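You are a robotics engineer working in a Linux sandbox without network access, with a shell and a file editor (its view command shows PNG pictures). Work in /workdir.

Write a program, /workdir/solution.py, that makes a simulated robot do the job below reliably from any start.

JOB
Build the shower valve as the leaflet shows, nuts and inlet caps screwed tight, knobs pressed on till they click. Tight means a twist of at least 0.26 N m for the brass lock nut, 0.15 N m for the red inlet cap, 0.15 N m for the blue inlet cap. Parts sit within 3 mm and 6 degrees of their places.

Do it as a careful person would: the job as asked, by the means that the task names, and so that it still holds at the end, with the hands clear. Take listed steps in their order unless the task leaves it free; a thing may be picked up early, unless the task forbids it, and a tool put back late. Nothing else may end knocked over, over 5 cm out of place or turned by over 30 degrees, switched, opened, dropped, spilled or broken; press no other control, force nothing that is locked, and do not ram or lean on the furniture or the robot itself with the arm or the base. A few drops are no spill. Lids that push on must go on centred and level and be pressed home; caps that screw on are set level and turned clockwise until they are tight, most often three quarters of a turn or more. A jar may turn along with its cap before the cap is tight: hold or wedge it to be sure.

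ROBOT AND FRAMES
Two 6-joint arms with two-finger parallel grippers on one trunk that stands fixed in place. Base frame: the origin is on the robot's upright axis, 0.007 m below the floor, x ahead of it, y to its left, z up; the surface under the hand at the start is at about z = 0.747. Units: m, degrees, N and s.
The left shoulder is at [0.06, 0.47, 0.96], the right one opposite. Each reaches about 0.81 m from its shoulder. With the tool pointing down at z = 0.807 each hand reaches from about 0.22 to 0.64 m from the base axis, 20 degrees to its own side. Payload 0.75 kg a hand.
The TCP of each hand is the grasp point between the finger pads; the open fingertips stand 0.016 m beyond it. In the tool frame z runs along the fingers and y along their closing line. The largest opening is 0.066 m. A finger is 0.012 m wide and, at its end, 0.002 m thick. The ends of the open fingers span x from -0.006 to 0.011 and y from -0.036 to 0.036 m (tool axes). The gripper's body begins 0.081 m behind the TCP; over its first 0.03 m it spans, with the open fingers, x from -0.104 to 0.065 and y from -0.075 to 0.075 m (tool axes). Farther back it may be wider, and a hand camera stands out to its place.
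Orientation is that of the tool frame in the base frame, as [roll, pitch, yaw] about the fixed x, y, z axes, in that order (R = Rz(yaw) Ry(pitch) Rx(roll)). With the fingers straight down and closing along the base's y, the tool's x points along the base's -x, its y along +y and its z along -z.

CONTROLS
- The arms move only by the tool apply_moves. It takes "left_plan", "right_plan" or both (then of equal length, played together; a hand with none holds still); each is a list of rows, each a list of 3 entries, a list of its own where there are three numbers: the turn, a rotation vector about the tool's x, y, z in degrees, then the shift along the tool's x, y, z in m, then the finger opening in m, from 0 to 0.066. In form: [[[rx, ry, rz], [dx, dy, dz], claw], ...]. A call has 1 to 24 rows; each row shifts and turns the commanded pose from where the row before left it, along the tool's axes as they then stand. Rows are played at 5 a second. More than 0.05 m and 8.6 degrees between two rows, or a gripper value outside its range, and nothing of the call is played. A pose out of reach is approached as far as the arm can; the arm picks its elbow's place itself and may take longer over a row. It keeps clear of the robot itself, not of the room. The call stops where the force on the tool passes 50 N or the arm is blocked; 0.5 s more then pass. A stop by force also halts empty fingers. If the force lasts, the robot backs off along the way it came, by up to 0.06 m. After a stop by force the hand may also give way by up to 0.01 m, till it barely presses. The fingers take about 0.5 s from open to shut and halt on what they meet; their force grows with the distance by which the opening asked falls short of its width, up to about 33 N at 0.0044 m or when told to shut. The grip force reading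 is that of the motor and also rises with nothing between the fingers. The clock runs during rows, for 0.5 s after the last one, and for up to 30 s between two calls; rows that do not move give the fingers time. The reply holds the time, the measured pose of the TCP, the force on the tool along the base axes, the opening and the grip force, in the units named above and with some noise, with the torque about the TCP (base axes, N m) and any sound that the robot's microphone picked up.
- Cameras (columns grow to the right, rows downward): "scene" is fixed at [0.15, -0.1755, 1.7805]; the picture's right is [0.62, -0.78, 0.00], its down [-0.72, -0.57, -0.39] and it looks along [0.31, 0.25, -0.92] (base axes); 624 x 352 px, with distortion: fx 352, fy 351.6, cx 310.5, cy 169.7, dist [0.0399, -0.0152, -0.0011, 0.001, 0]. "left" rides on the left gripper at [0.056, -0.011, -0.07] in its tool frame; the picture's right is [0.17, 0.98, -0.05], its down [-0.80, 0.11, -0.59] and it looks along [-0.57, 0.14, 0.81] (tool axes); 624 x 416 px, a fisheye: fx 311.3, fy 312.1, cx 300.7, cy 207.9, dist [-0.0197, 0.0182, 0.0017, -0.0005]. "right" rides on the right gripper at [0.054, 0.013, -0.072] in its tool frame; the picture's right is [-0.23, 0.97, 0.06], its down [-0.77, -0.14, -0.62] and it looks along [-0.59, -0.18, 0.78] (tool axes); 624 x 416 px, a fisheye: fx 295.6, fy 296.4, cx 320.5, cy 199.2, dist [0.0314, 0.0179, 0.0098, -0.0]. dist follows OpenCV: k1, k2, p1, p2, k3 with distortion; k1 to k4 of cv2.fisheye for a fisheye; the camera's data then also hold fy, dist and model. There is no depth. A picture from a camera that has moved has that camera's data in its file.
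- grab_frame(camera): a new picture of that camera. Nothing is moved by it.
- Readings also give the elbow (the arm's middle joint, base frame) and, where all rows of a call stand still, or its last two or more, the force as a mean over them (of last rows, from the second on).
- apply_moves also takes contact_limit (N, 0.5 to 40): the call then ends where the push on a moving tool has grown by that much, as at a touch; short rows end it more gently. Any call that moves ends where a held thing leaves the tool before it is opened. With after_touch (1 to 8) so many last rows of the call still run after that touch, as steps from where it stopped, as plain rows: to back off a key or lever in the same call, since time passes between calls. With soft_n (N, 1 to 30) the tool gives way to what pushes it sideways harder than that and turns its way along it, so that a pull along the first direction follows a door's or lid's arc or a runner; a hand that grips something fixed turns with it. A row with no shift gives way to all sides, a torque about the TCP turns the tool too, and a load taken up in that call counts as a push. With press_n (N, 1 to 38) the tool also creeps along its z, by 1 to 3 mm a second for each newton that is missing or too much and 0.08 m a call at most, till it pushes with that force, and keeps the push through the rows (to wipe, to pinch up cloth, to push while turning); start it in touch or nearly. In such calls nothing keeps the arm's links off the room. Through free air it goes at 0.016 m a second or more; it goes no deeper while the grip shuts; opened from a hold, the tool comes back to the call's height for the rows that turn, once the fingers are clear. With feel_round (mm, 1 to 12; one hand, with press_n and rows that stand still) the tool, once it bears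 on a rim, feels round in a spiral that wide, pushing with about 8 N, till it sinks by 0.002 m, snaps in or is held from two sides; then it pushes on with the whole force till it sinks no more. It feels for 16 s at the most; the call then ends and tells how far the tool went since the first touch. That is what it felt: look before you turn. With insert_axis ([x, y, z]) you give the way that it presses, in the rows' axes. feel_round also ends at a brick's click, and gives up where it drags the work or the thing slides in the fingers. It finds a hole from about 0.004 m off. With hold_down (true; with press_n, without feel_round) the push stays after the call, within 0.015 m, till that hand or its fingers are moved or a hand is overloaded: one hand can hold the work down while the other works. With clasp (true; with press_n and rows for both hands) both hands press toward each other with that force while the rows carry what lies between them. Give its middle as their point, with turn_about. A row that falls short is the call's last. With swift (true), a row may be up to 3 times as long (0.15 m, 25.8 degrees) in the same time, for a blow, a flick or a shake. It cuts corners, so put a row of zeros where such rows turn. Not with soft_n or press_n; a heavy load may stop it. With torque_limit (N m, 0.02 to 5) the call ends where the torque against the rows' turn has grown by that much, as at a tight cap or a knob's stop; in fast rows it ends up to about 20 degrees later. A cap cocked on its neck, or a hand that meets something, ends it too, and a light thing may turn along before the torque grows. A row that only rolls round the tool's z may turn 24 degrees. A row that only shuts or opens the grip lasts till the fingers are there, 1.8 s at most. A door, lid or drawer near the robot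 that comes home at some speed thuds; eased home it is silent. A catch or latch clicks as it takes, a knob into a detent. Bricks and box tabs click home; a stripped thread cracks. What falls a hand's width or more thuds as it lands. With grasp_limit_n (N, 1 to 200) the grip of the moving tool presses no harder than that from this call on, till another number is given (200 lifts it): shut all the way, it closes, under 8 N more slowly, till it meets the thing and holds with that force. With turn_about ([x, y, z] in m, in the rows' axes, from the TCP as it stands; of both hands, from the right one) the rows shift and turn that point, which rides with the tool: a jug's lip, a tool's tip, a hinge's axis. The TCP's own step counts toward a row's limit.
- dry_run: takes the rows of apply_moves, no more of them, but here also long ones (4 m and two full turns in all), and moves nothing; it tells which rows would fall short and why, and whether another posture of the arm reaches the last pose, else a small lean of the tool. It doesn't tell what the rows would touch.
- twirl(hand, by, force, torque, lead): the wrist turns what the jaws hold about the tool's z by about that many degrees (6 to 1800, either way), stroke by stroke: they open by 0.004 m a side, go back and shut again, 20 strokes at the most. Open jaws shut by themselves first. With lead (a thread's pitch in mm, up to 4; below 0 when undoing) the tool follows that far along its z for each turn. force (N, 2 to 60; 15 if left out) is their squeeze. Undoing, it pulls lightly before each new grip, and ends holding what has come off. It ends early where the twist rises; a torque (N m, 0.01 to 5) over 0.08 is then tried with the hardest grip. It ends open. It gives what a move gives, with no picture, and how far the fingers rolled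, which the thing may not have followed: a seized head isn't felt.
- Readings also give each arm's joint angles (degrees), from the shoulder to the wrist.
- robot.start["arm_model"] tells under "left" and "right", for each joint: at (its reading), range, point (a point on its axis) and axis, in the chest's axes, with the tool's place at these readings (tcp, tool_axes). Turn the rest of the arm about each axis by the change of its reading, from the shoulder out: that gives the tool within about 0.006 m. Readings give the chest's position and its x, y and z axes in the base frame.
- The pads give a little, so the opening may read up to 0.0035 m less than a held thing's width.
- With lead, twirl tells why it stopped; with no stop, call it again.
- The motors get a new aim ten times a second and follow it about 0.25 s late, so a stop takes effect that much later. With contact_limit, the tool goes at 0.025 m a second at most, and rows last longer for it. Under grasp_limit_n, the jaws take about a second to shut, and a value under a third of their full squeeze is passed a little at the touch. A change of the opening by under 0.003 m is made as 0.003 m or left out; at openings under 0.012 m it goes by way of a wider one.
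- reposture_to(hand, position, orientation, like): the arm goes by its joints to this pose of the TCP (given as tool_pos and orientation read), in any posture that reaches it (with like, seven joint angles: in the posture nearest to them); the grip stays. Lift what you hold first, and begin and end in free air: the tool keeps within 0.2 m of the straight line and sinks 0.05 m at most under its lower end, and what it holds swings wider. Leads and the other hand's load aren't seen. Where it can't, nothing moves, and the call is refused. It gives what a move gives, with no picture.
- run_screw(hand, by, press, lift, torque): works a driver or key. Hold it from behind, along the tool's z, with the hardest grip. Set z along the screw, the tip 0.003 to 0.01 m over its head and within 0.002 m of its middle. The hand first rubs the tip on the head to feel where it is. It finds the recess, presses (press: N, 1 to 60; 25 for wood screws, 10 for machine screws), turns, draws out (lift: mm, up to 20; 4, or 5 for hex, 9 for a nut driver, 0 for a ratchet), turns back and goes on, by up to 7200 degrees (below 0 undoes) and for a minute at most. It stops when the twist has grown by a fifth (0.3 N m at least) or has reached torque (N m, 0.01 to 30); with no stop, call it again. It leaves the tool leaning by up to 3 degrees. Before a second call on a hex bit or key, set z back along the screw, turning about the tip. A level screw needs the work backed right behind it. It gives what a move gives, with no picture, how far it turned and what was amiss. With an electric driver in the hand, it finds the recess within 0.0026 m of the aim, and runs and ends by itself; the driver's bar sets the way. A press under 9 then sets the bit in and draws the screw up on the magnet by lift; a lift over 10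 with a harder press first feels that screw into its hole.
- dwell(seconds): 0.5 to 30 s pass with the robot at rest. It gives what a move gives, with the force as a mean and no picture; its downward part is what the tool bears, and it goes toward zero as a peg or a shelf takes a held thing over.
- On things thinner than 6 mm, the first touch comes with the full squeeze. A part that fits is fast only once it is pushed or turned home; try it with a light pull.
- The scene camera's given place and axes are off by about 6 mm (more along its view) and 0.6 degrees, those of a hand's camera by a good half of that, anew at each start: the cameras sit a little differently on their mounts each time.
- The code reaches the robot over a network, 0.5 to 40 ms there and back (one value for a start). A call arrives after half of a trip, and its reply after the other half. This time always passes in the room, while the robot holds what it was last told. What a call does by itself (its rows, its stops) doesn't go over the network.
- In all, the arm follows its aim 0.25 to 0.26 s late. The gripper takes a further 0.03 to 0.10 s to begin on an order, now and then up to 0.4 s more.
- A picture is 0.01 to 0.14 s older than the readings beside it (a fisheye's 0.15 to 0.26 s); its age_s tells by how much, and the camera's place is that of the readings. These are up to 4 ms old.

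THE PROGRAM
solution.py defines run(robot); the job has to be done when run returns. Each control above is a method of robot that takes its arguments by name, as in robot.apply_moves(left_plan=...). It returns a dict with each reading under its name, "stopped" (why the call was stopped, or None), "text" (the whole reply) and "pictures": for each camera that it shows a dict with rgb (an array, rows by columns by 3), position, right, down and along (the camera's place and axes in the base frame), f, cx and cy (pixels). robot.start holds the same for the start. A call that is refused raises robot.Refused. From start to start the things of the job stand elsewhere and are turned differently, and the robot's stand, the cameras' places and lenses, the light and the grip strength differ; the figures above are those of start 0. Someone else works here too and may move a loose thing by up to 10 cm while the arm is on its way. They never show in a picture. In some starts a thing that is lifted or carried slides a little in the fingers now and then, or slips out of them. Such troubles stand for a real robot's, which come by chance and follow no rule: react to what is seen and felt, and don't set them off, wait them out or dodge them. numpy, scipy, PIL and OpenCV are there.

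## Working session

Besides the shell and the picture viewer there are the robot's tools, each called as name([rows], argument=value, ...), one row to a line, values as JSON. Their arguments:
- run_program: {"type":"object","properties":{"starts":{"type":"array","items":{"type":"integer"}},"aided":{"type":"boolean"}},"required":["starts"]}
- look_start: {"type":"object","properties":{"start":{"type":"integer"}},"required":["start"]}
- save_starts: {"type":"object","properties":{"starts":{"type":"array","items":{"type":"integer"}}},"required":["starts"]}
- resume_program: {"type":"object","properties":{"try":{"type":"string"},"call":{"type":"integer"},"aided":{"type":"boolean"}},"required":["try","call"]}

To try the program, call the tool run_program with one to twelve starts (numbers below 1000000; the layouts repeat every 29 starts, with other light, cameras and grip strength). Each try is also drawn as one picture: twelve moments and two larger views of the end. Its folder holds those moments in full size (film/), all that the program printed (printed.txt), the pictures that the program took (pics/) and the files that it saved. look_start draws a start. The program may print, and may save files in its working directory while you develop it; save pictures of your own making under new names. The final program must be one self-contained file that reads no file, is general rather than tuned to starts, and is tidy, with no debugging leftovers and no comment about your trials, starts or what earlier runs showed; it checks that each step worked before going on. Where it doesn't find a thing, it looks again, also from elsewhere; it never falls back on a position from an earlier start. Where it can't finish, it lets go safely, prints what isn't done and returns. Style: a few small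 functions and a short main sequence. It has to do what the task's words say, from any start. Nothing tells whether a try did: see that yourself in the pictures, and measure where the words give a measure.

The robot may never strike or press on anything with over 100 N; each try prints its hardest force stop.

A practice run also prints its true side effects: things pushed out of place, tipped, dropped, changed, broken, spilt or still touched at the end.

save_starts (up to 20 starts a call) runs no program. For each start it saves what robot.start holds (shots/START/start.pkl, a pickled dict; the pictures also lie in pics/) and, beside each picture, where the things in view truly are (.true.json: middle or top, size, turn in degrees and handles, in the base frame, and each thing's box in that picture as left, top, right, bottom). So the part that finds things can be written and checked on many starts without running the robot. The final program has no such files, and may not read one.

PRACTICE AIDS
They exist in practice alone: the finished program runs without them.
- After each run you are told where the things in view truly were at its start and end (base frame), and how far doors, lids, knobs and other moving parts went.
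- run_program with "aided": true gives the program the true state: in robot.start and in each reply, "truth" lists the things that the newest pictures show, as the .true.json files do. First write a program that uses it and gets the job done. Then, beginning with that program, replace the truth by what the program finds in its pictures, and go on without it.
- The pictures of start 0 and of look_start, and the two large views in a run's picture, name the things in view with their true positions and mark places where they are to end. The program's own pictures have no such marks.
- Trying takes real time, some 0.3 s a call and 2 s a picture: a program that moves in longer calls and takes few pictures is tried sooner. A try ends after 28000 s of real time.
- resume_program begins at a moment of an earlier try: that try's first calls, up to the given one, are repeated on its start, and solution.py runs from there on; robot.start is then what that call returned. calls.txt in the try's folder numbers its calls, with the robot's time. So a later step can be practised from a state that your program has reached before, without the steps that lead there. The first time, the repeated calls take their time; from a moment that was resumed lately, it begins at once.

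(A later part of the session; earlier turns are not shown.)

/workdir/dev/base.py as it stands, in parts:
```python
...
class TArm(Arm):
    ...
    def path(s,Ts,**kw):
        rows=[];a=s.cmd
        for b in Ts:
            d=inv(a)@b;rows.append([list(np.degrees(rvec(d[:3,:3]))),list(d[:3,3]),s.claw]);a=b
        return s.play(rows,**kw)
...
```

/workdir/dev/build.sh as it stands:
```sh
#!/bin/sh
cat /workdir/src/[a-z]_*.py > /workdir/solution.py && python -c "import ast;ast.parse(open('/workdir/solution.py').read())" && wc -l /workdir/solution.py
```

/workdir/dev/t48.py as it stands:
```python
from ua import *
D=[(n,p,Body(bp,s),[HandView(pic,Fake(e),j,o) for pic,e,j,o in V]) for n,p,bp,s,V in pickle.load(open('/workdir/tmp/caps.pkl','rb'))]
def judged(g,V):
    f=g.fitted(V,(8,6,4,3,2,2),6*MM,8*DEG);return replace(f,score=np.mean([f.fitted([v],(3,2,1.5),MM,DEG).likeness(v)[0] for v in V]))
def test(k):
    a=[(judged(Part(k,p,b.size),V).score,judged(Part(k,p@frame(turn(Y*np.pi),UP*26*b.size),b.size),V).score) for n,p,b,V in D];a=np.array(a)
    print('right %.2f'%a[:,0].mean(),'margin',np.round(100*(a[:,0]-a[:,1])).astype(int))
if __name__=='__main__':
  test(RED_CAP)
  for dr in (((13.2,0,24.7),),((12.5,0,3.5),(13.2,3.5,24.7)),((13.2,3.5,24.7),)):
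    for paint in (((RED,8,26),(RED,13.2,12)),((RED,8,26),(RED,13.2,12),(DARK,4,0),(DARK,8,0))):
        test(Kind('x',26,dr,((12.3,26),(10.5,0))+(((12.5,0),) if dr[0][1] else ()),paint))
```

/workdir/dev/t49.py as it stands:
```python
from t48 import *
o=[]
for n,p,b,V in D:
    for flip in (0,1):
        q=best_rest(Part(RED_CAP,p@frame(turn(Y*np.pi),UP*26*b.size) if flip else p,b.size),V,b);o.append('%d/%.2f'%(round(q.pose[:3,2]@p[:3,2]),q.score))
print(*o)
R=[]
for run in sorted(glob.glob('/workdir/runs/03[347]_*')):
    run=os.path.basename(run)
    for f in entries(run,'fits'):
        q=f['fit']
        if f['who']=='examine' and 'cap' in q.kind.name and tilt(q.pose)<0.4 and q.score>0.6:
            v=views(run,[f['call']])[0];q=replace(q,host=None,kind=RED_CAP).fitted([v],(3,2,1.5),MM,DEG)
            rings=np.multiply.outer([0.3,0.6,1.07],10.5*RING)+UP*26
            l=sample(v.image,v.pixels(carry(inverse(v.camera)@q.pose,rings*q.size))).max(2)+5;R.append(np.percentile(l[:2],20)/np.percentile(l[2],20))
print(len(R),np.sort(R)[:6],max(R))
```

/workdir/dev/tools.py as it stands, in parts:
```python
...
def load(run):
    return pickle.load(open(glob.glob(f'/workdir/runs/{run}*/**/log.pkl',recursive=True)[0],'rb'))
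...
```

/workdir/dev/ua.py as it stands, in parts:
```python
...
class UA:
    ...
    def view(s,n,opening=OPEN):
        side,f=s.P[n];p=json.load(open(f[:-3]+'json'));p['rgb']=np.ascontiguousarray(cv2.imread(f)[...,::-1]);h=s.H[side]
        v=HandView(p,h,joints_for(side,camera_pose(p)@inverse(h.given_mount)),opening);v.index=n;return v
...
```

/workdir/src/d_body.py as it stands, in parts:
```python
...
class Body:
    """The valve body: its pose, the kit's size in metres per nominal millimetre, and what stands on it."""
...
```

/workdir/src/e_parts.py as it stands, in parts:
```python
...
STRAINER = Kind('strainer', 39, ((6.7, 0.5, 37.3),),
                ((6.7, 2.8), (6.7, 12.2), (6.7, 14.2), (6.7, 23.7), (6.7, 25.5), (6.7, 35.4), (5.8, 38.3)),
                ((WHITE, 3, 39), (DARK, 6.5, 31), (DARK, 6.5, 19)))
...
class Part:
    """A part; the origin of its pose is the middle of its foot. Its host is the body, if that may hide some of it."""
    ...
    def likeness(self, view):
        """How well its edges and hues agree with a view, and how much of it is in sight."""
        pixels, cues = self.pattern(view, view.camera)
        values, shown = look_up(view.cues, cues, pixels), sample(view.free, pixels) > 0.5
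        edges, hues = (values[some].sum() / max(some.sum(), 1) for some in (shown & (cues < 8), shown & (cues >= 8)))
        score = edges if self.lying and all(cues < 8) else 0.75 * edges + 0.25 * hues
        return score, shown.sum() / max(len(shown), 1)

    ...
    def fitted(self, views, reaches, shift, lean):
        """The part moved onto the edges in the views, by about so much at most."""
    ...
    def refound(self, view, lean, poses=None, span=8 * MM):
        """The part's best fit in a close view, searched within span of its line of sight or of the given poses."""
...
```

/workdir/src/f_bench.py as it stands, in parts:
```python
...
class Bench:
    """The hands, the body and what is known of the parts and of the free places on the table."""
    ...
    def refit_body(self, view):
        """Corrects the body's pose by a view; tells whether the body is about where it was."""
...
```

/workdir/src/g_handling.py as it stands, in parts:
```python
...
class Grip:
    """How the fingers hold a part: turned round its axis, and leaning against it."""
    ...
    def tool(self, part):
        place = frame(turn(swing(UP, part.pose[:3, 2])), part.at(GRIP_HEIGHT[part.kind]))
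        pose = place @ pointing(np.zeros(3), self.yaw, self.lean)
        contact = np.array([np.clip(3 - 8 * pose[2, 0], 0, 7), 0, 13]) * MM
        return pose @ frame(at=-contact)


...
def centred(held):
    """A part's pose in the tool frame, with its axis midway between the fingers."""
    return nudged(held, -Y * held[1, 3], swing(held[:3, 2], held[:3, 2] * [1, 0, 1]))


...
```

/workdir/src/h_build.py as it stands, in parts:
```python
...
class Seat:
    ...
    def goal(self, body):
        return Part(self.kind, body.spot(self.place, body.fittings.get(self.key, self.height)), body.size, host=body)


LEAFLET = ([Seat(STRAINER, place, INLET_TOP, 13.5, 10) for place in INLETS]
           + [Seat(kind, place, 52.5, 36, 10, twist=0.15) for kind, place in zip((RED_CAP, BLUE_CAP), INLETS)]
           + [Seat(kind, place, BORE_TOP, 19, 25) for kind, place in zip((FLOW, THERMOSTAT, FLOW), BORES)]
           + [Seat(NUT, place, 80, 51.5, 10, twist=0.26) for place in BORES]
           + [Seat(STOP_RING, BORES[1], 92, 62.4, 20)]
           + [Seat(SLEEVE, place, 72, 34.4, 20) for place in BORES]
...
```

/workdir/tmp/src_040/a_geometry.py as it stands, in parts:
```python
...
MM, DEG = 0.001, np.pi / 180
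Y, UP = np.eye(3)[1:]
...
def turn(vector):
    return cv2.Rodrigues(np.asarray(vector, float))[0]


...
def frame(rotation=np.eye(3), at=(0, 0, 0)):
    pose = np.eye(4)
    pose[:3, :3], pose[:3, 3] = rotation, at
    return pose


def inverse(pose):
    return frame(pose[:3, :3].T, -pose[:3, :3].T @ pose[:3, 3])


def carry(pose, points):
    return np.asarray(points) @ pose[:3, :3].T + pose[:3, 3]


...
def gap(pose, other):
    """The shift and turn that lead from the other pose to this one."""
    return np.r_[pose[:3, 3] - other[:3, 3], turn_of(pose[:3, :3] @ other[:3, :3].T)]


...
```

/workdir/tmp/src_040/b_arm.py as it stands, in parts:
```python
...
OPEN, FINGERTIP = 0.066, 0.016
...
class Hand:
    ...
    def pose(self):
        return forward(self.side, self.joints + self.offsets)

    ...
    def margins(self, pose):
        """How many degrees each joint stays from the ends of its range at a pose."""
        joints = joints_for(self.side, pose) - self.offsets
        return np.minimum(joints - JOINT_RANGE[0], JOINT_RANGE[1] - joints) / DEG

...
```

```bash
cd /workdir && cat src/a_geometry.py src/b_arm.py
```

```text
"""Builds the shower valve of the leaflet with two soft arms and their hand cameras."""
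import itertools
from dataclasses import dataclass, replace
from functools import cache, cached_property

import cv2
import numpy as np
from scipy.optimize import least_squares
from scipy.spatial.transform import Rotation

MM, DEG = 0.001, np.pi / 180
Y, UP = np.eye(3)[1:]


class Trouble(Exception):
    """A step did not work."""


# ---------------------------------------------------------------- geometry

def turn(vector):
    return cv2.Rodrigues(np.asarray(vector, float))[0]


def turn_of(rotation):
    return Rotation.from_matrix(rotation[:3, :3]).as_rotvec()


def frame(rotation=np.eye(3), at=(0, 0, 0)):
    pose = np.eye(4)
    pose[:3, :3], pose[:3, 3] = rotation, at
    return pose


def inverse(pose):
    return frame(pose[:3, :3].T, -pose[:3, :3].T @ pose[:3, 3])


def carry(pose, points):
    return np.asarray(points) @ pose[:3, :3].T + pose[:3, 3]


def nudged(pose, shift, spin=(0, 0, 0)):
    """The pose shifted, and turned about its own origin, both in the outer axes."""
    return frame(turn(spin) @ pose[:3, :3], pose[:3, 3] + shift)


def gap(pose, other):
    """The shift and turn that lead from the other pose to this one."""
    return np.r_[pose[:3, 3] - other[:3, 3], turn_of(pose[:3, :3] @ other[:3, :3].T)]


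def length(vectors):
    return np.sqrt(np.einsum('...i,...i', vectors, vectors))


def unit(vectors):
    return vectors / (length(vectors)[..., None] + 1e-12)


def swing(a, b):
    """The shortest turn from direction a to direction b."""
    axis = np.cross(a, b)
    return unit(axis) * np.arctan2(length(axis), a @ b)


def tilt(pose):
    return np.arccos(np.clip(pose[2, 2], -1, 1))


def pointing(at, yaw, lean=0.0):
    """A tool pose with the fingers down, then swung by lean toward the direction yaw."""
    return frame(turn(UP * yaw) @ turn(Y * (np.pi - lean)), at)


# ---------------------------------------------------------------- arms

SHOULDER = {'left': np.array([0.06, 0.47, 0.96]), 'right': np.array([0.06, -0.47, 0.96])}
UPPER_ARM, FOREARM, WRIST_TO_TCP = np.array([0.06, 0, 0.3]), 0.3, 0.1997
JOINT_RANGE = np.array([[-120, -100, 30, -150, 8, -165], [120, 67, 150, 150, 120, 165]]) * DEG
STIFFNESS = np.array([100, 265, 227, 60, 60, 10.4])
OPEN, FINGERTIP = 0.066, 0.016
TRUNK_FRONT, TRUNK_TOP = 0.17, 0.833
# Cross sections of a finger in the tool frame (mm): x from and to, y from and to beyond its pad, z.
FINGER = np.array([(-1.4, 8.4, 0, 2.5, 16), (-10.5, 13.7, 2.6, 13.5, -10), (-19.5, 19, 5.2, 24.5, -35),
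                   (-24, 29, 6, 26, -50), (-30, 29, 6, 26, -65), (-30, 24, 6, 30, -81)])


def forward(side, joints):
    """The tool pose at these joint angles."""
    upper = turn(UP * joints[0]) @ turn(Y * joints[1])
    fore = upper @ turn(Y * joints[2])
    tool = fore @ turn(UP * joints[3]) @ turn(Y * joints[4]) @ turn(UP * joints[5])
    return frame(tool, SHOULDER[side] + upper @ UPPER_ARM + FOREARM * fore[:, 2] + WRIST_TO_TCP * tool[:, 2])


def joints_for(side, pose):
    """The joint angles for a tool pose; the arm is stretched where the pose is too far."""
    wrist = pose[:3, 3] - WRIST_TO_TCP * pose[:3, 2] - SHOULDER[side]
    upper, crank = length(UPPER_ARM), np.arctan2(UPPER_ARM[0], UPPER_ARM[2])
    bend = np.arccos(np.clip((wrist @ wrist - upper ** 2 - FOREARM ** 2) / (2 * upper * FOREARM), -1, 1))
    waist = np.arctan2(wrist[1], wrist[0])
    lift = (np.arctan2(length(wrist[:2]), wrist[2]) - crank
            - np.arctan2(FOREARM * np.sin(bend), upper + FOREARM * np.cos(bend)))
    rest = (turn(UP * waist) @ turn(Y * (lift + bend + crank))).T @ pose[:3, :3]
    return np.array([waist, lift, bend + crank, np.arctan2(rest[1, 2], rest[0, 2]),
                     np.arccos(np.clip(rest[2, 2], -1, 1)), np.arctan2(rest[2, 1], -rest[2, 0])])


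def aim_for(side, joints, senses, push):
    """The aim that brings the joints there against sag and against friction in these senses, pressing down so."""
    pose = forward(side, joints)
    stretch = length((carry(pose, -0.15 * UP) - SHOULDER[side])[:2]) - 0.5
    lead = senses * [0.08, 1.15 + 1.7 * stretch, 0.27, 0.08, 0.12, 0.1] - [0, 1.47 + 3.2 * stretch, 0, 0, 0, 0]
    if push:
        levers = [(forward(side, joints + 0.001 * axis) - pose)[2, 3] / 0.001 for axis in np.eye(6)]
        return joints + lead * DEG - push * np.array(levers) / STIFFNESS
    return joints + lead * DEG


def path_between(side, start, end, step, twist):
    """Tool poses from one posture to another, with all joints turning evenly."""
    distance = length(gap(forward(side, end), forward(side, start))[:3])
    count = int(max(distance / step, abs(end - start).max() / twist)) + 1
    return [forward(side, joints) for joints in np.linspace(start, end, count + 1)]


def line(start, end):
    """Poses along the straight way from one pose to another."""
    shift, spin = np.split(gap(end, start), 2)
    return [nudged(start, k * shift, k * spin) for k in np.linspace(0, 1, int(length(shift) / 0.02) + 2)[1:]]


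@cache
def hull(opening):
    """Points on the fingers and on the front of the gripper's body, in the tool frame."""
    points = list(itertools.product(np.linspace(-45, 35, 9), np.linspace(-75, 75, 16), [-81]))
    points += itertools.product(np.linspace(-104, 65, 18), np.linspace(-30, 30, 7), [-76, -110])
    for z in np.r_[16:-20:-3, -20:-82:-6]:
        x0, x1, y0, y1 = (np.interp(-z, -FINGER[:, 4], column) for column in FINGER.T[:4])
        across = np.linspace(y0, y1, 3) + opening / 2 / MM
        points += itertools.product(np.linspace(x0, x1, 5), np.r_[across, -across], [z])
    return np.array(points) * MM


def rows_along(poses, claw):
    """Rows for apply_moves that lead from each pose to the next."""
    rows = []
    for start, end in zip(poses, poses[1:]):
        shift, spin = np.split(gap(end, start), 2)
        count = int(max(length(shift) / 0.049, length(spin) / (8.5 * DEG))) + 1
        for k in range(count):
            axes = turn(spin * k / count) @ start[:3, :3]
            rows.append([list(spin @ axes / count / DEG), list(shift @ axes / count), claw])
    return rows


class Hand:
    """One arm. Its poses are true ones: the readings corrected by the calibrated joint offsets."""

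    def __init__(self, robot, side):
        self.robot, self.side, self.reply = robot, side, robot.start
        self.offsets = np.zeros(6)
        self.given_mount = inverse(self.read_pose) @ camera_pose(robot.start['pictures'][side])
        self.mount = self.given_mount
        self.senses = np.zeros(6)
        self.aim = aim_for(side, self.joints, self.senses, 0)
        self.claw, self.sounds = OPEN, ''

    def reading(self, name):
        return np.array(self.reply[f'{self.side}_{name}'])

    @property
    def read_pose(self):
        rotation = Rotation.from_euler('xyz', self.reading('orientation'), degrees=True)
        return frame(rotation.as_matrix(), self.reading('tool_pos'))

    @property
    def joints(self):
        return joints_for(self.side, self.read_pose)

    @property
    def pose(self):
        return forward(self.side, self.joints + self.offsets)

    def camera_at(self, joints):
        return forward(self.side, joints + self.offsets) @ self.mount

    def bearing(self, point):
        """The direction from the shoulder to a point."""
        return np.arctan2(*(point[:2] - SHOULDER[self.side][:2])[::-1])

    def margins(self, pose):
        """How many degrees each joint stays from the ends of its range at a pose."""
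        joints = joints_for(self.side, pose) - self.offsets
        return np.minimum(joints - JOINT_RANGE[0], JOINT_RANGE[1] - joints) / DEG

    def leeway(self, pose):
        """How much nearer to the trunk the gripper may come than it is at a pose."""
        points = carry(forward(self.side, joints_for(self.side, pose) - self.offsets), hull(OPEN))
        return length(np.maximum(points[:, ::2] - [TRUNK_FRONT, TRUNK_TOP], 0)).min() - 14 * MM

    def reaches(self, pose):
        return (self.margins(pose) > [0, 3, 2, 0, 7, 0]).all() and self.leeway(pose) > 12 * MM

    def eased(self, pose):
        """The pose, leant outward about the TCP as far as the arm needs to reach it."""
        across = turn(UP * self.bearing(pose[:3, 3]))[:, 1]
        for _ in range(45):
            bend, wrist = self.margins(pose)[[2, 4]]
            if bend > -2 or wrist < 0:
                break
            pose = nudged(pose, 0, -across * DEG)
        return pose

    def call(self, control, **arguments):
        try:
            self.reply = getattr(self.robot, control)(**arguments)
        except self.robot.Refused as refusal:
            raise Trouble(f'a move is refused ({refusal})') from refusal
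        self.sounds += str(self.reply.get('heard', ''))
        return self.reply

    def rest(self, count):
        return [[[0, 0, 0], [0, 0, 0], self.claw]] * count

    def play(self, rows):
        """Plays the rows and tells whether all of them ran; if not, the aim starts anew from where the hand is."""
        for first in range(0, len(rows), 24):
            reply = self.call('apply_moves', **{self.side + '_plan': rows[first:first + 24]})
            if reply['stopped'] or 'out of reach' in reply['text']:
                self.senses = np.zeros(6)
                self.aim = aim_for(self.side, self.joints, self.senses, 0)
                return False
        return True

    def move(self, *poses, push=None, step=0.04, pause=1):
        """Moves through the poses: in touch with a push (N), else freely, learning from where the hand lands."""
        way, aims, run = [self.joints], [self.aim], 0
        for pose in poses:
            way.append(joints_for(self.side, pose) - self.offsets)
            leg = way[-1] - way[-2]
            run = leg[1] + run * (run * leg[1] >= 0)
            self.senses = np.clip(self.senses + leg / (0.12 * DEG), -1, 1)
            aims.append(aim_for(self.side, way[-1], self.senses, push))
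        legs = [path_between(self.side, *leg, step, 8.4 * DEG) for leg in itertools.pairwise(aims)]
        self.aim = aims[-1]
        arrived = self.play([row for leg in legs for row in rows_along(leg, self.claw)] + self.rest(pause))
        if push is None and arrived and self.reading('wrist_force')[2] < 7:
            miss = self.joints - way[-1]
            trust = np.interp(min(abs(run), (run + miss[1]) * np.sign(run)) / DEG, [0.1, 0.4, 2], [0, 0.4, 0.8])
            miss[1] = trust / 0.3 * (miss[1] + miss[2] / 2) - miss[2] / 2
            self.aim = self.aim + 0.3 * miss
        return arrived

    def glide(self, pose, **options):
        return self.move(*map(self.eased, line(self.pose, pose)), **options)

    def travel(self, pose, height):
        """Goes up to the height, over to the pose and down to it."""
        def raised(low):
            return nudged(low, UP * max(0, height - low[2, 3]))

        rise, fall = line(self.pose, raised(self.pose)), line(raised(pose), pose)
        ends = (joints_for(self.side, self.eased(raised(end))) for end in (self.pose, pose))
        over = [raised(between) for between in path_between(self.side, *ends, 0.07, 15 * DEG)[1:]]
        return self.move(*map(self.eased, rise + over + fall))

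    def settle(self, pose, within=1 * MM, tries=4):
        """Repeats small moves until the TCP rests at the pose; returns how far off it stays."""
        for _ in range(tries):
            arrived = self.glide(pose, step=0.008)
            miss = gap(pose, self.pose)
            if not arrived or length(miss[:2]) < within and abs(miss[2]) < 1.3 * within:
                break
        return length(miss[:3])

    def relax(self):
        """Stops pressing on whatever the hand touches."""
        self.senses = np.zeros(6)
        self.move(self.pose, push=2, step=6 * MM)

    def grip(self, opening):
        self.claw = opening
        self.play(self.rest(2))

    def let_go(self):
        """Opens the fingers where they are, just enough, and lifts them clear."""
        self.relax()
        self.grip(min(OPEN, max(self.claw, self.reading('width') + 14 * MM * (self.claw == 0))))
        self.glide(nudged(self.pose, UP * 0.05), step=0.01)

    def look(self):
        self.call('dwell', seconds=0.5)
        picture = self.robot.grab_frame(camera=self.side)['pictures'][self.side]
        joints = joints_for(self.side, camera_pose(picture) @ inverse(self.given_mount))
        return HandView(picture, self, joints, float(self.reading('width')))
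```

```bash
cd /workdir && sh dev/build.sh && awk 'length>120{print FILENAME": "FNR}' solution.py; python -m pyflakes solution.py 2>&1 | head; cd dev && (time timeout 500 python t49.py) 2>&1 | tail -25
```

```text
1633 /workdir/solution.py
python3.13: No module named pyflakes
1/0.84 1/0.84 1/0.81 1/0.81 1/0.82 1/0.82 1/0.82 1/0.82 1/0.82 1/0.82 1/0.82 1/0.82 1/0.89 1/0.89 1/0.85 1/0.85 1/0.81 1/0.81 1/0.82 1/0.82 1/0.82 1/0.82 1/0.76 1/0.76 1/0.76 1/0.76 1/0.75 1/0.75 1/0.85 1/0.85 1/0.82 1/0.82 1/0.85 1/0.85 1/0.79 1/0.79
73 [1.   1.   1.   1.   1.   1.01] 1.2304708

real	0m54.230s
user	0m52.858s
sys	0m0.878s
```

```bash
cd /workdir && cp -r src tmp/src_042 && cp solution.py tmp/solution_042.py
```

```text
(no output)
```

run_program(starts=[136,137])

```text
start 136: the program ran to its end; ended at 3336 s after 2124 calls; force stops 0; side effects: none; picture: runs/042_start136/film.png
truly, at the start (base frame, m): shower valve body middle [0.448, 0.101, 0.762], turned -168.0 degrees; flow cartridge middle [0.64, 0.402, 0.771], turned -148.0 degrees; chrome sleeve middle [0.523, -0.16, 0.765], turned 133.0 degrees; trim ring middle [0.322, -0.108, 0.747], turned 70.0 degrees; thermostat cartridge middle [0.496, 0.426, 0.779], turned -45.0 degrees; chrome sleeve middle [0.613, -0.236, 0.756], turned -161.0 degrees; trim ring middle [0.332, -0.186, 0.747], turned 3.0 degrees; flow cartridge middle [0.572, 0.321, 0.779], turned -154.0 degrees; chrome sleeve middle [0.526, -0.365, 0.756], turned 142.0 degrees; trim ring middle [0.326, -0.294, 0.747], turned 172.0 degrees; temperature stop ring middle [0.387, 0.422, 0.747], turned -25.0 degrees; inlet strainer middle [0.331, 0.47, 0.762], turned 68.0 degrees; inlet strainer middle [0.33, 0.499, 0.753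], turned 21.0 degrees; brass lock nut middle [0.442, 0.474, 0.75], turned 45.0 degrees; flow knob middle [0.438, -0.192, 0.755], turned 36.0 degrees; brass lock nut middle [0.426, 0.348, 0.75], turned -3.0 degrees
truly, at the end (base frame, m): shower valve body middle [0.448, 0.104, 0.762], turned -169.0 degrees; chrome sleeve middle [0.517, 0.098, 0.79], turned -108.0 degrees; trim ring middle [0.517, 0.097, 0.793], turned 117.0 degrees; thermostat cartridge middle [0.452, 0.085, 0.79], turned -79.0 degrees; chrome sleeve middle [0.452, 0.085, 0.79], turned -166.0 degrees; trim ring middle [0.453, 0.085, 0.793], turned -129.0 degrees; flow cartridge middle [0.517, 0.098, 0.79], turned -180.0 degrees; chrome sleeve middle [0.386, 0.072, 0.79], turned -173.0 degrees; trim ring middle [0.386, 0.072, 0.793], turned 77.0 degrees; temperature stop ring middle [0.452, 0.085, 0.801], turned -69.0 degrees; flow knob middle [0.517, 0.098, 0.827], turned -26.0 degrees; brass lock nut middle [0.452, 0.085, 0.789], turned -37.0 degrees; temperature knob middle [0.452, 0.085, 0.831], turned 135.0 degrees; brass lock nut middle [0.517, 0.098, 0.789], turned -177.0 degrees; flow knob middle [0.387, 0.073, 0.827], turned 96.0 degrees; red inlet cap middle [0.475, 0.146, 0.779], turned -110.0 degrees
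Trying again: the strainer does not go home.
Trying again: the flow knob no longer shows where it was.

start 137: the program ran to its end; ended at 3097 s after 1991 calls; force stops 0; side effects: none; picture: runs/042_start137/film.png
truly, at the start (base frame, m): shower valve body middle [0.472, -0.057, 0.776], turned -23.0 degrees; flow cartridge middle [0.662, 0.289, 0.785], turned -114.0 degrees; chrome sleeve middle [0.507, -0.322, 0.779], turned 6.0 degrees; trim ring middle [0.407, -0.225, 0.761], turned 23.0 degrees; thermostat cartridge middle [0.537, 0.254, 0.785], turned -140.0 degrees; chrome sleeve middle [0.715, -0.267, 0.77], turned -80.0 degrees; trim ring middle [0.439, -0.334, 0.761], turned 25.0 degrees; flow cartridge middle [0.492, 0.189, 0.794], turned -126.0 degrees; chrome sleeve middle [0.679, -0.481, 0.77], turned 126.0 degrees; trim ring middle [0.421, -0.401, 0.761], turned 57.0 degrees; temperature stop ring middle [0.306, 0.273, 0.761], turned -127.0 degrees; inlet strainer middle [0.288, 0.193, 0.776], turned 156.0 degrees; inlet strainer middle [0.346, 0.14, 0.776], turned -124.0 degrees; brass lock nut middle [0.4, 0.345, 0.763], turned 153.0 degrees; flow knob middle [0.502, -0.222, 0.769], turned 130.0 degrees; brass lock nut middle [0.454, 0.251, 0.763], turned -73.0 degrees
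truly, at the end (base frame, m): shower valve body middle [0.473, -0.067, 0.776], turned -28.0 degrees; flow cartridge middle [0.422, -0.018, 0.804], turned -155.0 degrees; chrome sleeve middle [0.543, -0.082, 0.805], turned 6.0 degrees; trim ring middle [0.544, -0.081, 0.808], turned -44.0 degrees; thermostat cartridge middle [0.482, -0.05, 0.804], turned 159.0 degrees; chrome sleeve middle [0.483, -0.05, 0.805], turned -115.0 degrees; trim ring middle [0.484, -0.049, 0.808], turned 40.0 degrees; flow cartridge middle [0.543, -0.082, 0.804], turned -46.0 degrees; chrome sleeve middle [0.422, -0.017, 0.805], turned 178.0 degrees; trim ring middle [0.423, -0.017, 0.808], turned 29.0 degrees; temperature stop ring middle [0.482, -0.05, 0.816], turned 43.0 degrees; brass lock nut middle [0.422, -0.018, 0.803], turned -160.0 degrees; flow knob middle [0.543, -0.082, 0.843], turned 110.0 degrees; brass lock nut middle [0.482, -0.05, 0.803], turned -5.0 degrees; temperature knob middle [0.482, -0.05, 0.847], turned -120.0 degrees; brass lock nut middle [0.543, -0.082, 0.803], turned 176.0 degrees
```

View /workdir/runs/042_start136/film.png

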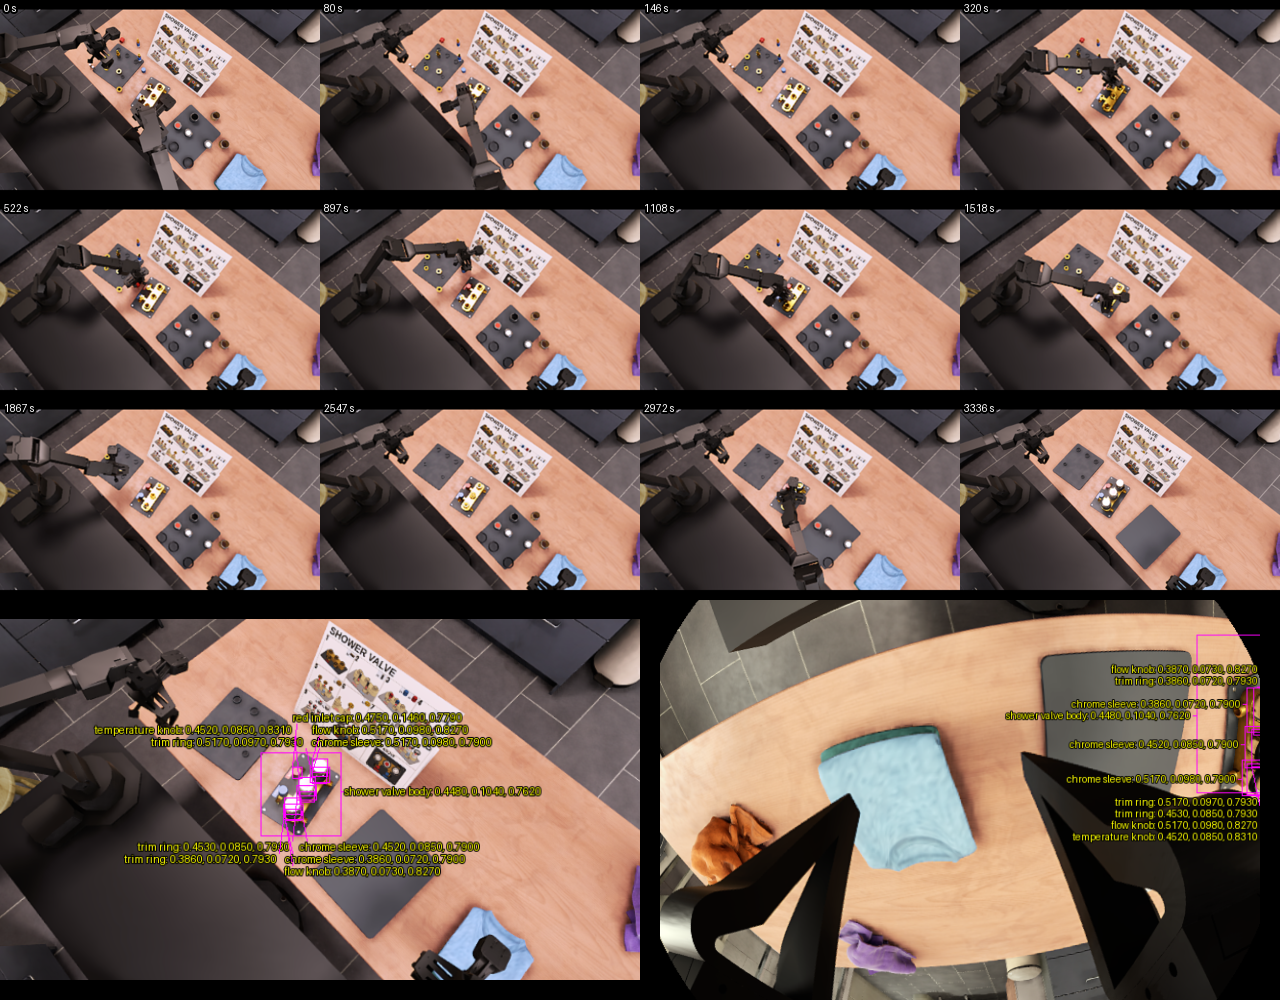

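```bash
cd /workdir && cat dev/fin.py && ls runs/042_start136 && head -5 runs/042_start136/calls.txt | cut -c1-250
```

```text
"""last hand picture of each try"""
import cv2,glob,sys,os,numpy as np
T=[]
for run in sorted(glob.glob(f'/workdir/runs/{sys.argv[1]}_start*')):
    F=sorted(glob.glob(f'{run}/pics/*.png'),key=lambda f:int(os.path.basename(f).split('_')[0]))
    im=cv2.imread(F[-1]);t=cv2.resize(im[:330,60:564],None,fx=0.62,fy=0.62,interpolation=cv2.INTER_AREA);t=np.uint8(255*(t/255)**0.8)
    cv2.putText(t,run.split('start')[1],(2,14),0,0.55,(0,255,0),2);T.append(t)
while len(T)%4:T.append(T[0]*0)
cv2.imwrite('/workdir/tmp/a.png',np.vstack([np.hstack(T[i:i+4]) for i in range(0,len(T),4)]))
calls.txt
film
film.png
pics
printed.txt
solution.py
1 3.6 s apply_moves
2 5.5 s apply_moves
3 6.5 s dwell
4 6.5 s grab_frame
5 9.0 s apply_moves
```

```bash
cd /workdir && python - <<'EOF'
import cv2,glob,os,numpy as np
F=sorted(glob.glob('runs/042_start136/pics/*.png'),key=lambda f:int(os.path.basename(f).split('_')[0]))
print(len(F),[os.path.basename(f) for f in F[28:64]])
T=[]
for f in F[30:60]:
    im=cv2.imread(f);t=cv2.resize(im[:380,80:544],None,fx=0.56,fy=0.56,interpolation=cv2.INTER_AREA);t=np.uint8(255*(t/255)**0.8)
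    cv2.putText(t,os.path.basename(f)[:-4],(2,14),0,0.5,(0,255,0),2);T.append(t)
cv2.imwrite('tmp/a.png',np.vstack([np.hstack(T[i:i+6]) for i in range(0,len(T),6)]))
EOF
```

```text
270 ['098_right.png', '101_right.png', '105_right.png', '108_right.png', '112_right.png', '115_right.png', '119_right.png', '124_left.png', '128_left.png', '131_left.png', '134_left.png', '138_left.png', '141_left.png', '144_left.png', '148_left.png', '151_left.png', '156_left.png', '161_left.png', '168_left.png', '172_left.png', '177_left.png', '182_left.png', '202_left.png', '205_left.png', '208_left.png', '213_left.png', '217_left.png', '225_left.png', '228_left.png', '232_left.png', '258_left.png', '261_left.png', '265_left.png', '269_left.png', '272_left.png', '279_left.png']
```

View /workdir/tmp/a.png

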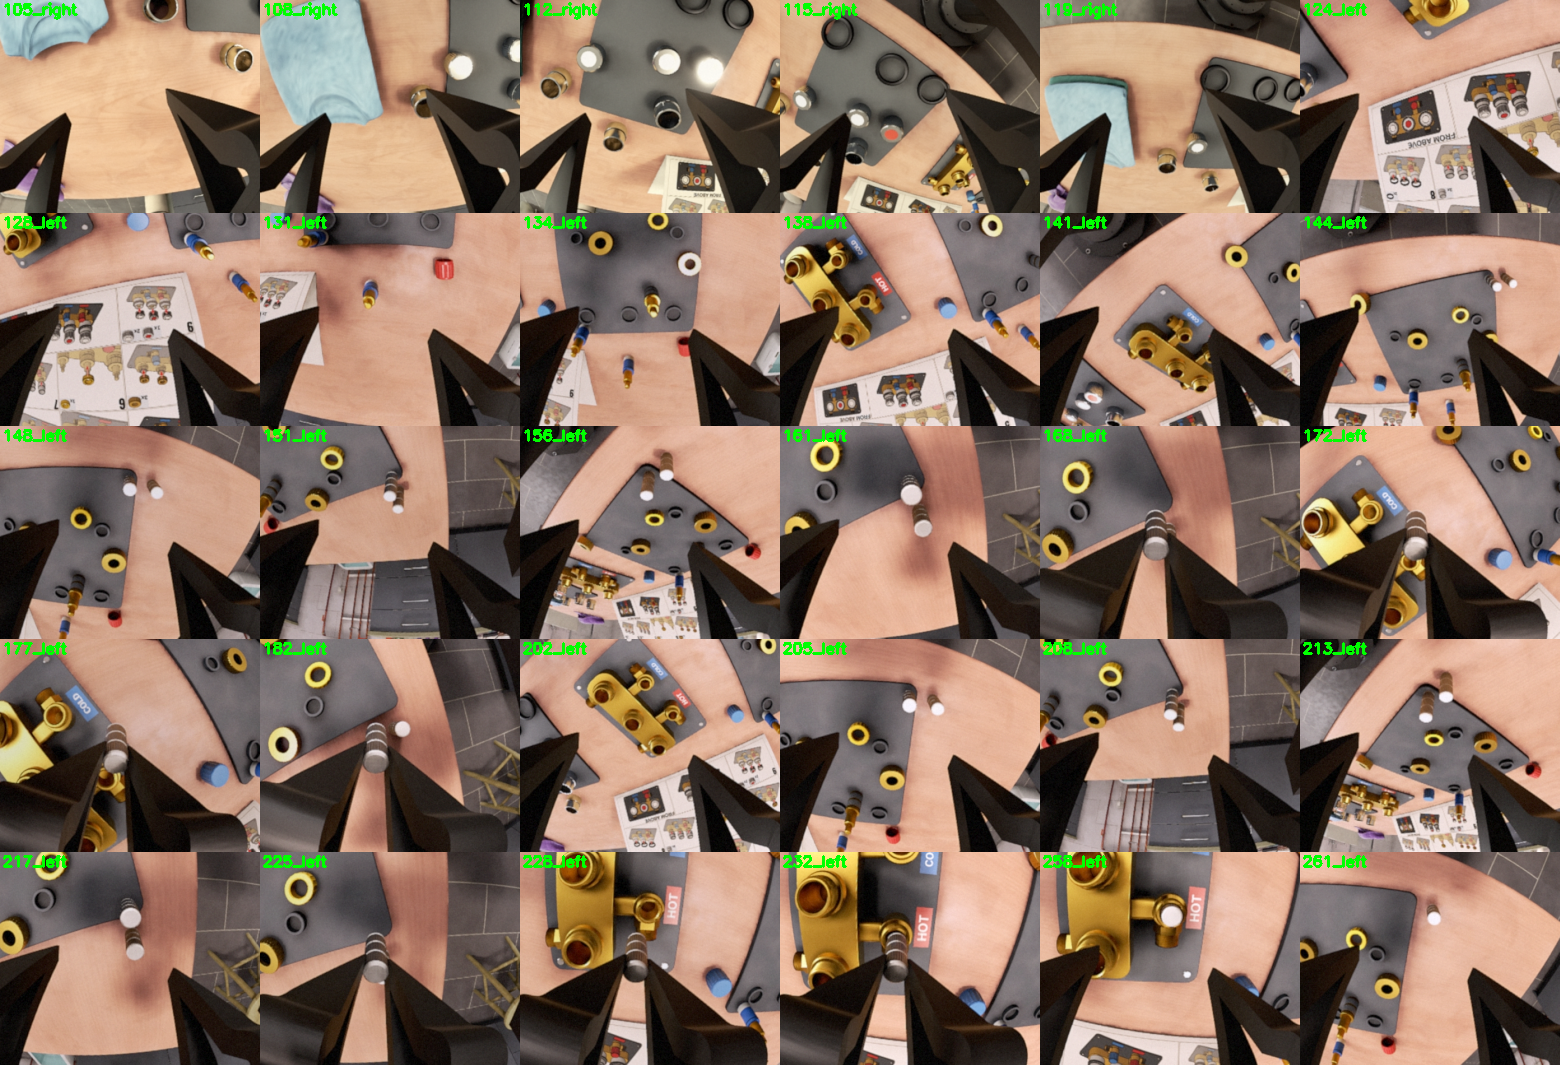

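```bash
cd /workdir && sed -n 160,184p runs/042_start136/calls.txt | tr '\n' ';'; echo; cat dev/ua.py; python - <<'EOF'
import json
for n in (161,168,172,177,182,228,232):
    d=json.load(open(f'/workdir/runs/042_start136/pics/{n}_left.json'))
    print(n,{k:d[k] for k in d if k in('position','along','right')})
EOF
```

```text
160 251.3 s apply_moves;161 252.4 s apply_moves;162 253.7 s apply_moves;163 254.8 s apply_moves;164 256.0 s apply_moves;165 257.5 s apply_moves;166 258.8 s apply_moves;167 259.9 s apply_moves;168 260.9 s apply_moves;169 263.0 s apply_moves;170 267.9 s apply_moves;171 269.0 s apply_moves;172 270.0 s dwell;173 270.0 s grab_frame;174 274.1 s apply_moves;175 275.1 s dwell;176 275.1 s grab_frame;177 280.1 s apply_moves;178 281.1 s dwell;179 281.1 s grab_frame;180 286.5 s apply_moves;181 288.8 s apply_moves;182 289.8 s dwell;183 289.8 s grab_frame;184 297.5 s apply_moves;
"""loads the pictures of an unaided run, with the calibration redone"""
from lib import *
import json
def pics(run):
    out={}
    for f in glob.glob(f'/workdir/runs/{run}/pics/*.png'):
        n,side=os.path.basename(f)[:-4].split('_')
        if int(n): out[int(n)]=(side,f)
    return dict(sorted(out.items()))
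class UA:
    def __init__(s,run):
        s.P=pics(run);st=run.split('start')[1]
        class R: start=pickle.load(open(f'/workdir/shots/{st}/start.pkl','rb'))
        s.H={side:Hand(R,side) for side in SHOULDER};c=f'/workdir/tmp/ua_{run}.pkl'
        if not os.path.exists(c):
            body=Body(frame(at=[0.44,0.03,0.742]),1.06*MM);N=list(s.P);sights=[]
            body.pose,share,_=find_body(s.view(N[0]),body,0.2,np.arange(0,360,8)*DEG)
            first=next(i for i,n in enumerate(N) if s.P[n][0]=='right')
            for n in N[1:first+11]:
                v=s.view(n);heading=np.arctan2(body.pose[1,0],body.pose[0,0])
                seen,share,inf=find_body(v,body,0.06,heading+np.arange(-12,13,6)*DEG)
                if share>0.55:
                    seen=inverse(v.camera)@seen;play=np.diag(np.array([0.25*MM]*3+[0.06*DEG]*3)**2)
                    sights.append((v.hand,v.joints,frame(seen[:3,:3],seen[:3,3]/body.size),np.linalg.cholesky(np.linalg.inv(np.linalg.inv(inf)+play)).T))
                    solve_calibration(body,list(s.H.values()),sights)
            pickle.dump((body.pose,body.size,[(h.offsets,h.mount) for h in s.H.values()]),open(c,'wb'))
        p,z,hs=pickle.load(open(c,'rb'));s.body=Body(p,z)
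        for h,(o,m) in zip(s.H.values(),hs): h.offsets,h.mount=o,m
    def view(s,n,opening=OPEN):
        side,f=s.P[n];p=json.load(open(f[:-3]+'json'));p['rgb']=np.ascontiguousarray(cv2.imread(f)[...,::-1]);h=s.H[side]
        v=HandView(p,h,joints_for(side,camera_pose(p)@inverse(h.given_mount)),opening);v.index=n;return v
def red_pixel(v):
    m=cv2.blur(np.float32(v.cues[RED]>80),(15,15));k,lab,st,c=cv2.connectedComponentsWithStats(np.uint8(m>0.4));return c[1+st[1:,4].argmax()]
161 {'position': [0.3301, 0.436, 0.8939], 'right': [-0.9571, 0.2804, 0.0735], 'along': [0.0793, 0.4973, -0.8639]}
168 {'position': [0.3155, 0.4219, 0.8924], 'right': [-0.9588, 0.275, 0.0715], 'along': [0.0786, 0.4985, -0.8633]}
172 {'position': [0.4369, 0.157, 0.9699], 'right': [0.4016, 0.8908, 0.2127], 'along': [0.1651, 0.1579, -0.9736]}
177 {'position': [0.4455, 0.1601, 0.9263], 'right': [0.405, 0.8904, 0.2077], 'along': [0.1644, 0.1526, -0.9745]}
182 {'position': [0.3685, 0.4801, 0.9269], 'right': [-0.9257, 0.3059, 0.2225], 'along': [-0.1583, 0.2212, -0.9622]}
228 {'position': [0.4502, 0.1243, 0.9165], 'right': [-0.3022, 0.9475, 0.1041], 'along': [0.4507, 0.2383, -0.8603]}
232 {'position': [0.43, 0.1311, 0.8992], 'right': [-0.2963, 0.9496, 0.1026], 'along': [0.4522, 0.2341, -0.8607]}
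```

```bash
cd /workdir && python - <<'EOF'
import glob,os
L=[l.split() for l in open('runs/042_start136/calls.txt')]
F=sorted(glob.glob('runs/042_start136/pics/*.png'),key=lambda f:int(os.path.basename(f).split('_')[0]))
F=[f for f in F if not os.path.basename(f).startswith('000')]
k=0;out=[]
for l in L:
    s=' '.join(l)
    if 'grab_frame' in s: s+=' '+os.path.basename(F[k]);k+=1
    out.append(s)
print('\n'.join(out[203:232]))
EOF
```

```text
204 321.1 s apply_moves
205 322.1 s apply_moves
206 324.2 s apply_moves
207 325.3 s apply_moves
208 326.4 s apply_moves
209 327.5 s apply_moves
210 328.8 s apply_moves
211 330.0 s apply_moves
212 331.1 s apply_moves
213 332.2 s apply_moves
214 333.3 s apply_moves
215 334.4 s apply_moves
216 339.8 s apply_moves
217 340.7 s apply_moves
218 342.8 s apply_moves
219 344.1 s apply_moves
220 345.8 s apply_moves
221 346.9 s apply_moves
222 348.7 s apply_moves
223 350.6 s apply_moves
224 351.6 s dwell
225 351.6 s grab_frame 258_left.png
226 355.7 s apply_moves
227 356.7 s dwell
228 356.7 s grab_frame 261_left.png
229 361.7 s apply_moves
230 362.7 s dwell
231 362.7 s grab_frame 265_left.png
232 368.0 s apply_moves
```

save_starts(starts=[136])

```text
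shots/136: start.pkl, pics/000_scene.true.json, pics/000_right.true.json, pics/000_left.true.json
```

```bash
cd /workdir && cat > dev/cl.py <<'EOF'
"""calls of an unaided run between two picture numbers"""
import glob,os,sys
run,a,b=sys.argv[1],int(sys.argv[2]),int(sys.argv[3])
L=[l.split() for l in open(f'/workdir/runs/{run}/calls.txt')]
F=sorted(glob.glob(f'/workdir/runs/{run}/pics/*.png'),key=lambda f:int(os.path.basename(f).split('_')[0]))
F=[os.path.basename(f) for f in F if not os.path.basename(f).startswith('000')]
k=0;on=False
for l in L:
    s=' '.join(l).replace('apply_moves','m').replace(' s ',' ')
    if 'grab_frame' in s:
        n=int(F[k].split('_')[0]);s+=' '+F[k]+'\n';k+=1;on=on or n>=a
        if n>b: break
    if on: print(s,end='; ')
EOF
python dev/cl.py 042_start136 161 202; cd dev; cat > t60.py <<'EOF'
from ua import *
u=UA('042_start136');print(u.body.pose[:3,3],u.body.size)
g=LEAFLET[0].goal(u.body);print('goal',g.pose[:3,3])
for n in (168,172,177,182,228,232):
    v=u.view(n,0.012);h=v.hand;print(n,v.tool[:3,3],'z',v.tool[:3,2],'joints',v.joints/DEG,'marg',h.margins(v.tool))
for n in (172,177):
    v=u.view(n,0.012)
    class B: pass
    b=B();b.body=Body(u.body.pose.copy(),u.body.size)
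    print(n,Bench.refit_body(b,v),gap(b.body.pose,u.body.pose)*np.repeat([1000,57.3],3))
EOF
time python t60.py
```

```text
136 216.0 grab_frame 161_left.png
; 137 217.6 m; 138 219.4 m; 139 220.3 m; 140 221.4 m; 141 223.1 m; 142 224.1 dwell; 143 224.1 grab_frame 168_left.png
; 144 229.4 m; 145 230.4 dwell; 146 230.4 grab_frame 172_left.png
; 147 231.9 m; 148 233.3 m; 149 235.3 m; 150 236.3 dwell; 151 236.3 grab_frame 177_left.png
; 152 237.8 m; 153 242.7 m; 154 243.7 dwell; 155 243.8 grab_frame 182_left.png
; 156 245.0 m; 157 246.9 m; 158 248.7 m; 159 250.0 m; 160 251.3 m; 161 252.4 m; 162 253.7 m; 163 254.8 m; 164 256.0 m; 165 257.5 m; 166 258.8 m; 167 259.9 m; 168 260.9 m; 169 263.0 m; 170 267.9 m; 171 269.0 m; 172 270.0 dwell; 173 270.0 grab_frame 202_left.png
; 174 274.1 m; 175 275.1 dwell; [0.46 0.1  0.74] 0.0010160083215922091
goal [0.49 0.14 0.75]
168 [0.34 0.47 0.82] z [ 0.   -0.04 -1.  ] joints [  1.36   6.64 134.92  -1.51  40.9  -57.87] marg [118.64  60.36  15.08 148.49  32.9  107.13]
172 [0.46 0.16 0.88] z [-0.34  0.27 -0.9 ] joints [-38.72  67.05  16.62   2.59 124.69  -3.25] marg [ 81.28  -0.05 -13.38 147.41  -4.69 161.75]
177 [0.47 0.16 0.84] z [-0.35  0.27 -0.9 ] joints [-37.98  70.16  18.69   2.69 119.36  -2.44] marg [ 82.02  -3.16 -11.31 147.31   0.64 162.56]
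182 [0.37 0.51 0.84] z [-0.23 -0.33 -0.92] joints [ 15.25  18.96 114.15 -13.95  68.74 -38.15] marg [104.75  48.04  35.85 136.05  51.26 126.85]
228 [0.51 0.14 0.85] z [-0.04  0.   -1.  ] joints [-37.04  51.13  50.73   0.96  82.27 -41.31] marg [ 82.96  15.87  20.73 149.04  37.73 123.69]
232 [0.49 0.14 0.83] z [-0.04  0.   -1.  ] joints [-37.76  47.22  61.67   0.88  75.19 -41.77] marg [ 82.24  19.78  31.67 149.12  44.81 123.23]
172 True [ 2.97  7.88  0.05 -0.12  0.22  0.79]
177 True [ 3.55  7.95  0.01 -0.1   0.23  0.82]
real	0m15.053s
user	0m14.585s
sys	0m0.150s
```

```bash
cd /workdir/dev && diff ../tmp/src_040/g_handling.py ../src/g_handling.py; cat > t61.py <<'EOF'
from ua import *
u=UA('042_start136');size=u.body.size
h=u.H['left']
p=Part(STRAINER,frame(),size);g=Grip(0,0)
held0=centred(inverse(g.tool(p))@p.pose)
def desc(H): return 'swing %.1f top %s'%(np.arctan2(H[0,2],-H[2,2])/DEG,carry(H,UP*39*size)*1000)
print(desc(held0))
T=[]
for chain in ((168,172,177,182),(225,228,232)):
  held=held0
  for n in chain:
    view=u.view(n,0.0115)
    for name,H in (('nominal',held0),('chain',held)):
        pads = frame(at=UP * FINGERTIP)
        poses = [view.tool @ pads @ frame(turn(Y * swung * DEG)) @ inverse(pads) @ H @ frame(at=UP * slid * MM)
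                 for swung in range(-21, 22, 7) for slid in range(-20, 13, 4)]
        seen = replace(p, pose=view.tool @ H).refound(view, 3 * DEG, poses, 4 * MM)
        near=replace(p, pose=view.tool @ H).fitted([view],(2,1.5),MM,3*DEG)
        R=centred(inverse(view.tool)@seen.pose)
        print(n,name,'%.2f'%seen.score,desc(R),'| near %.2f'%near.likeness(view)[0],desc(inverse(view.tool)@near.pose))
    held=R
EOF
time python t61.py
```

```text
107a108,112
> def centred(held):
>     """A part's pose in the tool frame, with its axis midway between the fingers."""
>     return nudged(held, -Y * held[1, 3], swing(held[:3, 2], held[:3, 2] * [1, 0, 1]))
> 
> 
117,119c122
<     held = inverse(hand.pose) @ seen.pose
<     held = nudged(held, 0, swing(held[:3, 2], held[:3, 2] * [1, 0, 1]))
<     load = Load(bench, seen, grip, nudged(held, -Y * held[1, 3]))
---
>     load = Load(bench, seen, grip, centred(inverse(hand.pose) @ seen.pose))
163c166
<             self.held = inverse(view.tool) @ seen.pose
---
>             self.held = centred(inverse(view.tool) @ seen.pose)
swing -0.0 top [3.  0.  6.9]
168 nominal 0.52 swing 14.5 top [ 8.83 -0.   13.  ] | near 0.33 swing 1.8 top [3.46 0.35 6.65]
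168 chain 0.52 swing 14.5 top [ 8.83 -0.   13.  ] | near 0.33 swing 1.8 top [3.46 0.35 6.65]
172 nominal 0.67 swing 0.4 top [2.23 0.   4.35] | near 0.44 swing 1.9 top [3.45 0.43 6.61]
172 chain 0.58 swing 1.9 top [4.38 0.   9.87] | near 0.46 swing 14.7 top [ 8.97 -0.22 13.15]
177 nominal 0.61 swing 0.2 top [1.87 0.   4.86] | near 0.37 swing 2.1 top [3.45 0.64 6.75]
177 chain 0.61 swing 0.5 top [2.26 0.   4.28] | near 0.48 swing 2.0 top [ 4.32  0.05 10.  ]
182 nominal 0.53 swing 13.7 top [ 7.29 -0.   15.52] | near 0.41 swing 2.0 top [3.36 0.08 6.51]
182 chain 0.58 swing 0.1 top [2.4  0.   3.88] | near 0.58 swing 0.1 top [2.4  0.7  3.89]
225 nominal 0.61 swing -1.2 top [2.59 0.   6.37] | near 0.61 swing -1.2 top [2.59 0.23 6.37]
225 chain 0.61 swing -1.2 top [2.59 0.   6.37] | near 0.61 swing -1.2 top [2.59 0.23 6.37]
228 nominal 0.58 swing -1.8 top [2.16 0.   7.29] | near 0.58 swing -1.8 top [2.16 0.37 7.29]
228 chain 0.58 swing -2.0 top [2.11 0.   7.24] | near 0.58 swing -2.0 top [2.11 0.56 7.25]
232 nominal 0.55 swing -1.5 top [2.23 0.   7.29] | near 0.55 swing -1.5 top [2.23 0.06 7.29]
232 chain 0.57 swing -2.2 top [1.76 0.   7.76] | near 0.57 swing -2.2 top [1.76 0.5  7.76]
real	0m2.717s
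user	0m2.547s
sys	0m0.145s
```

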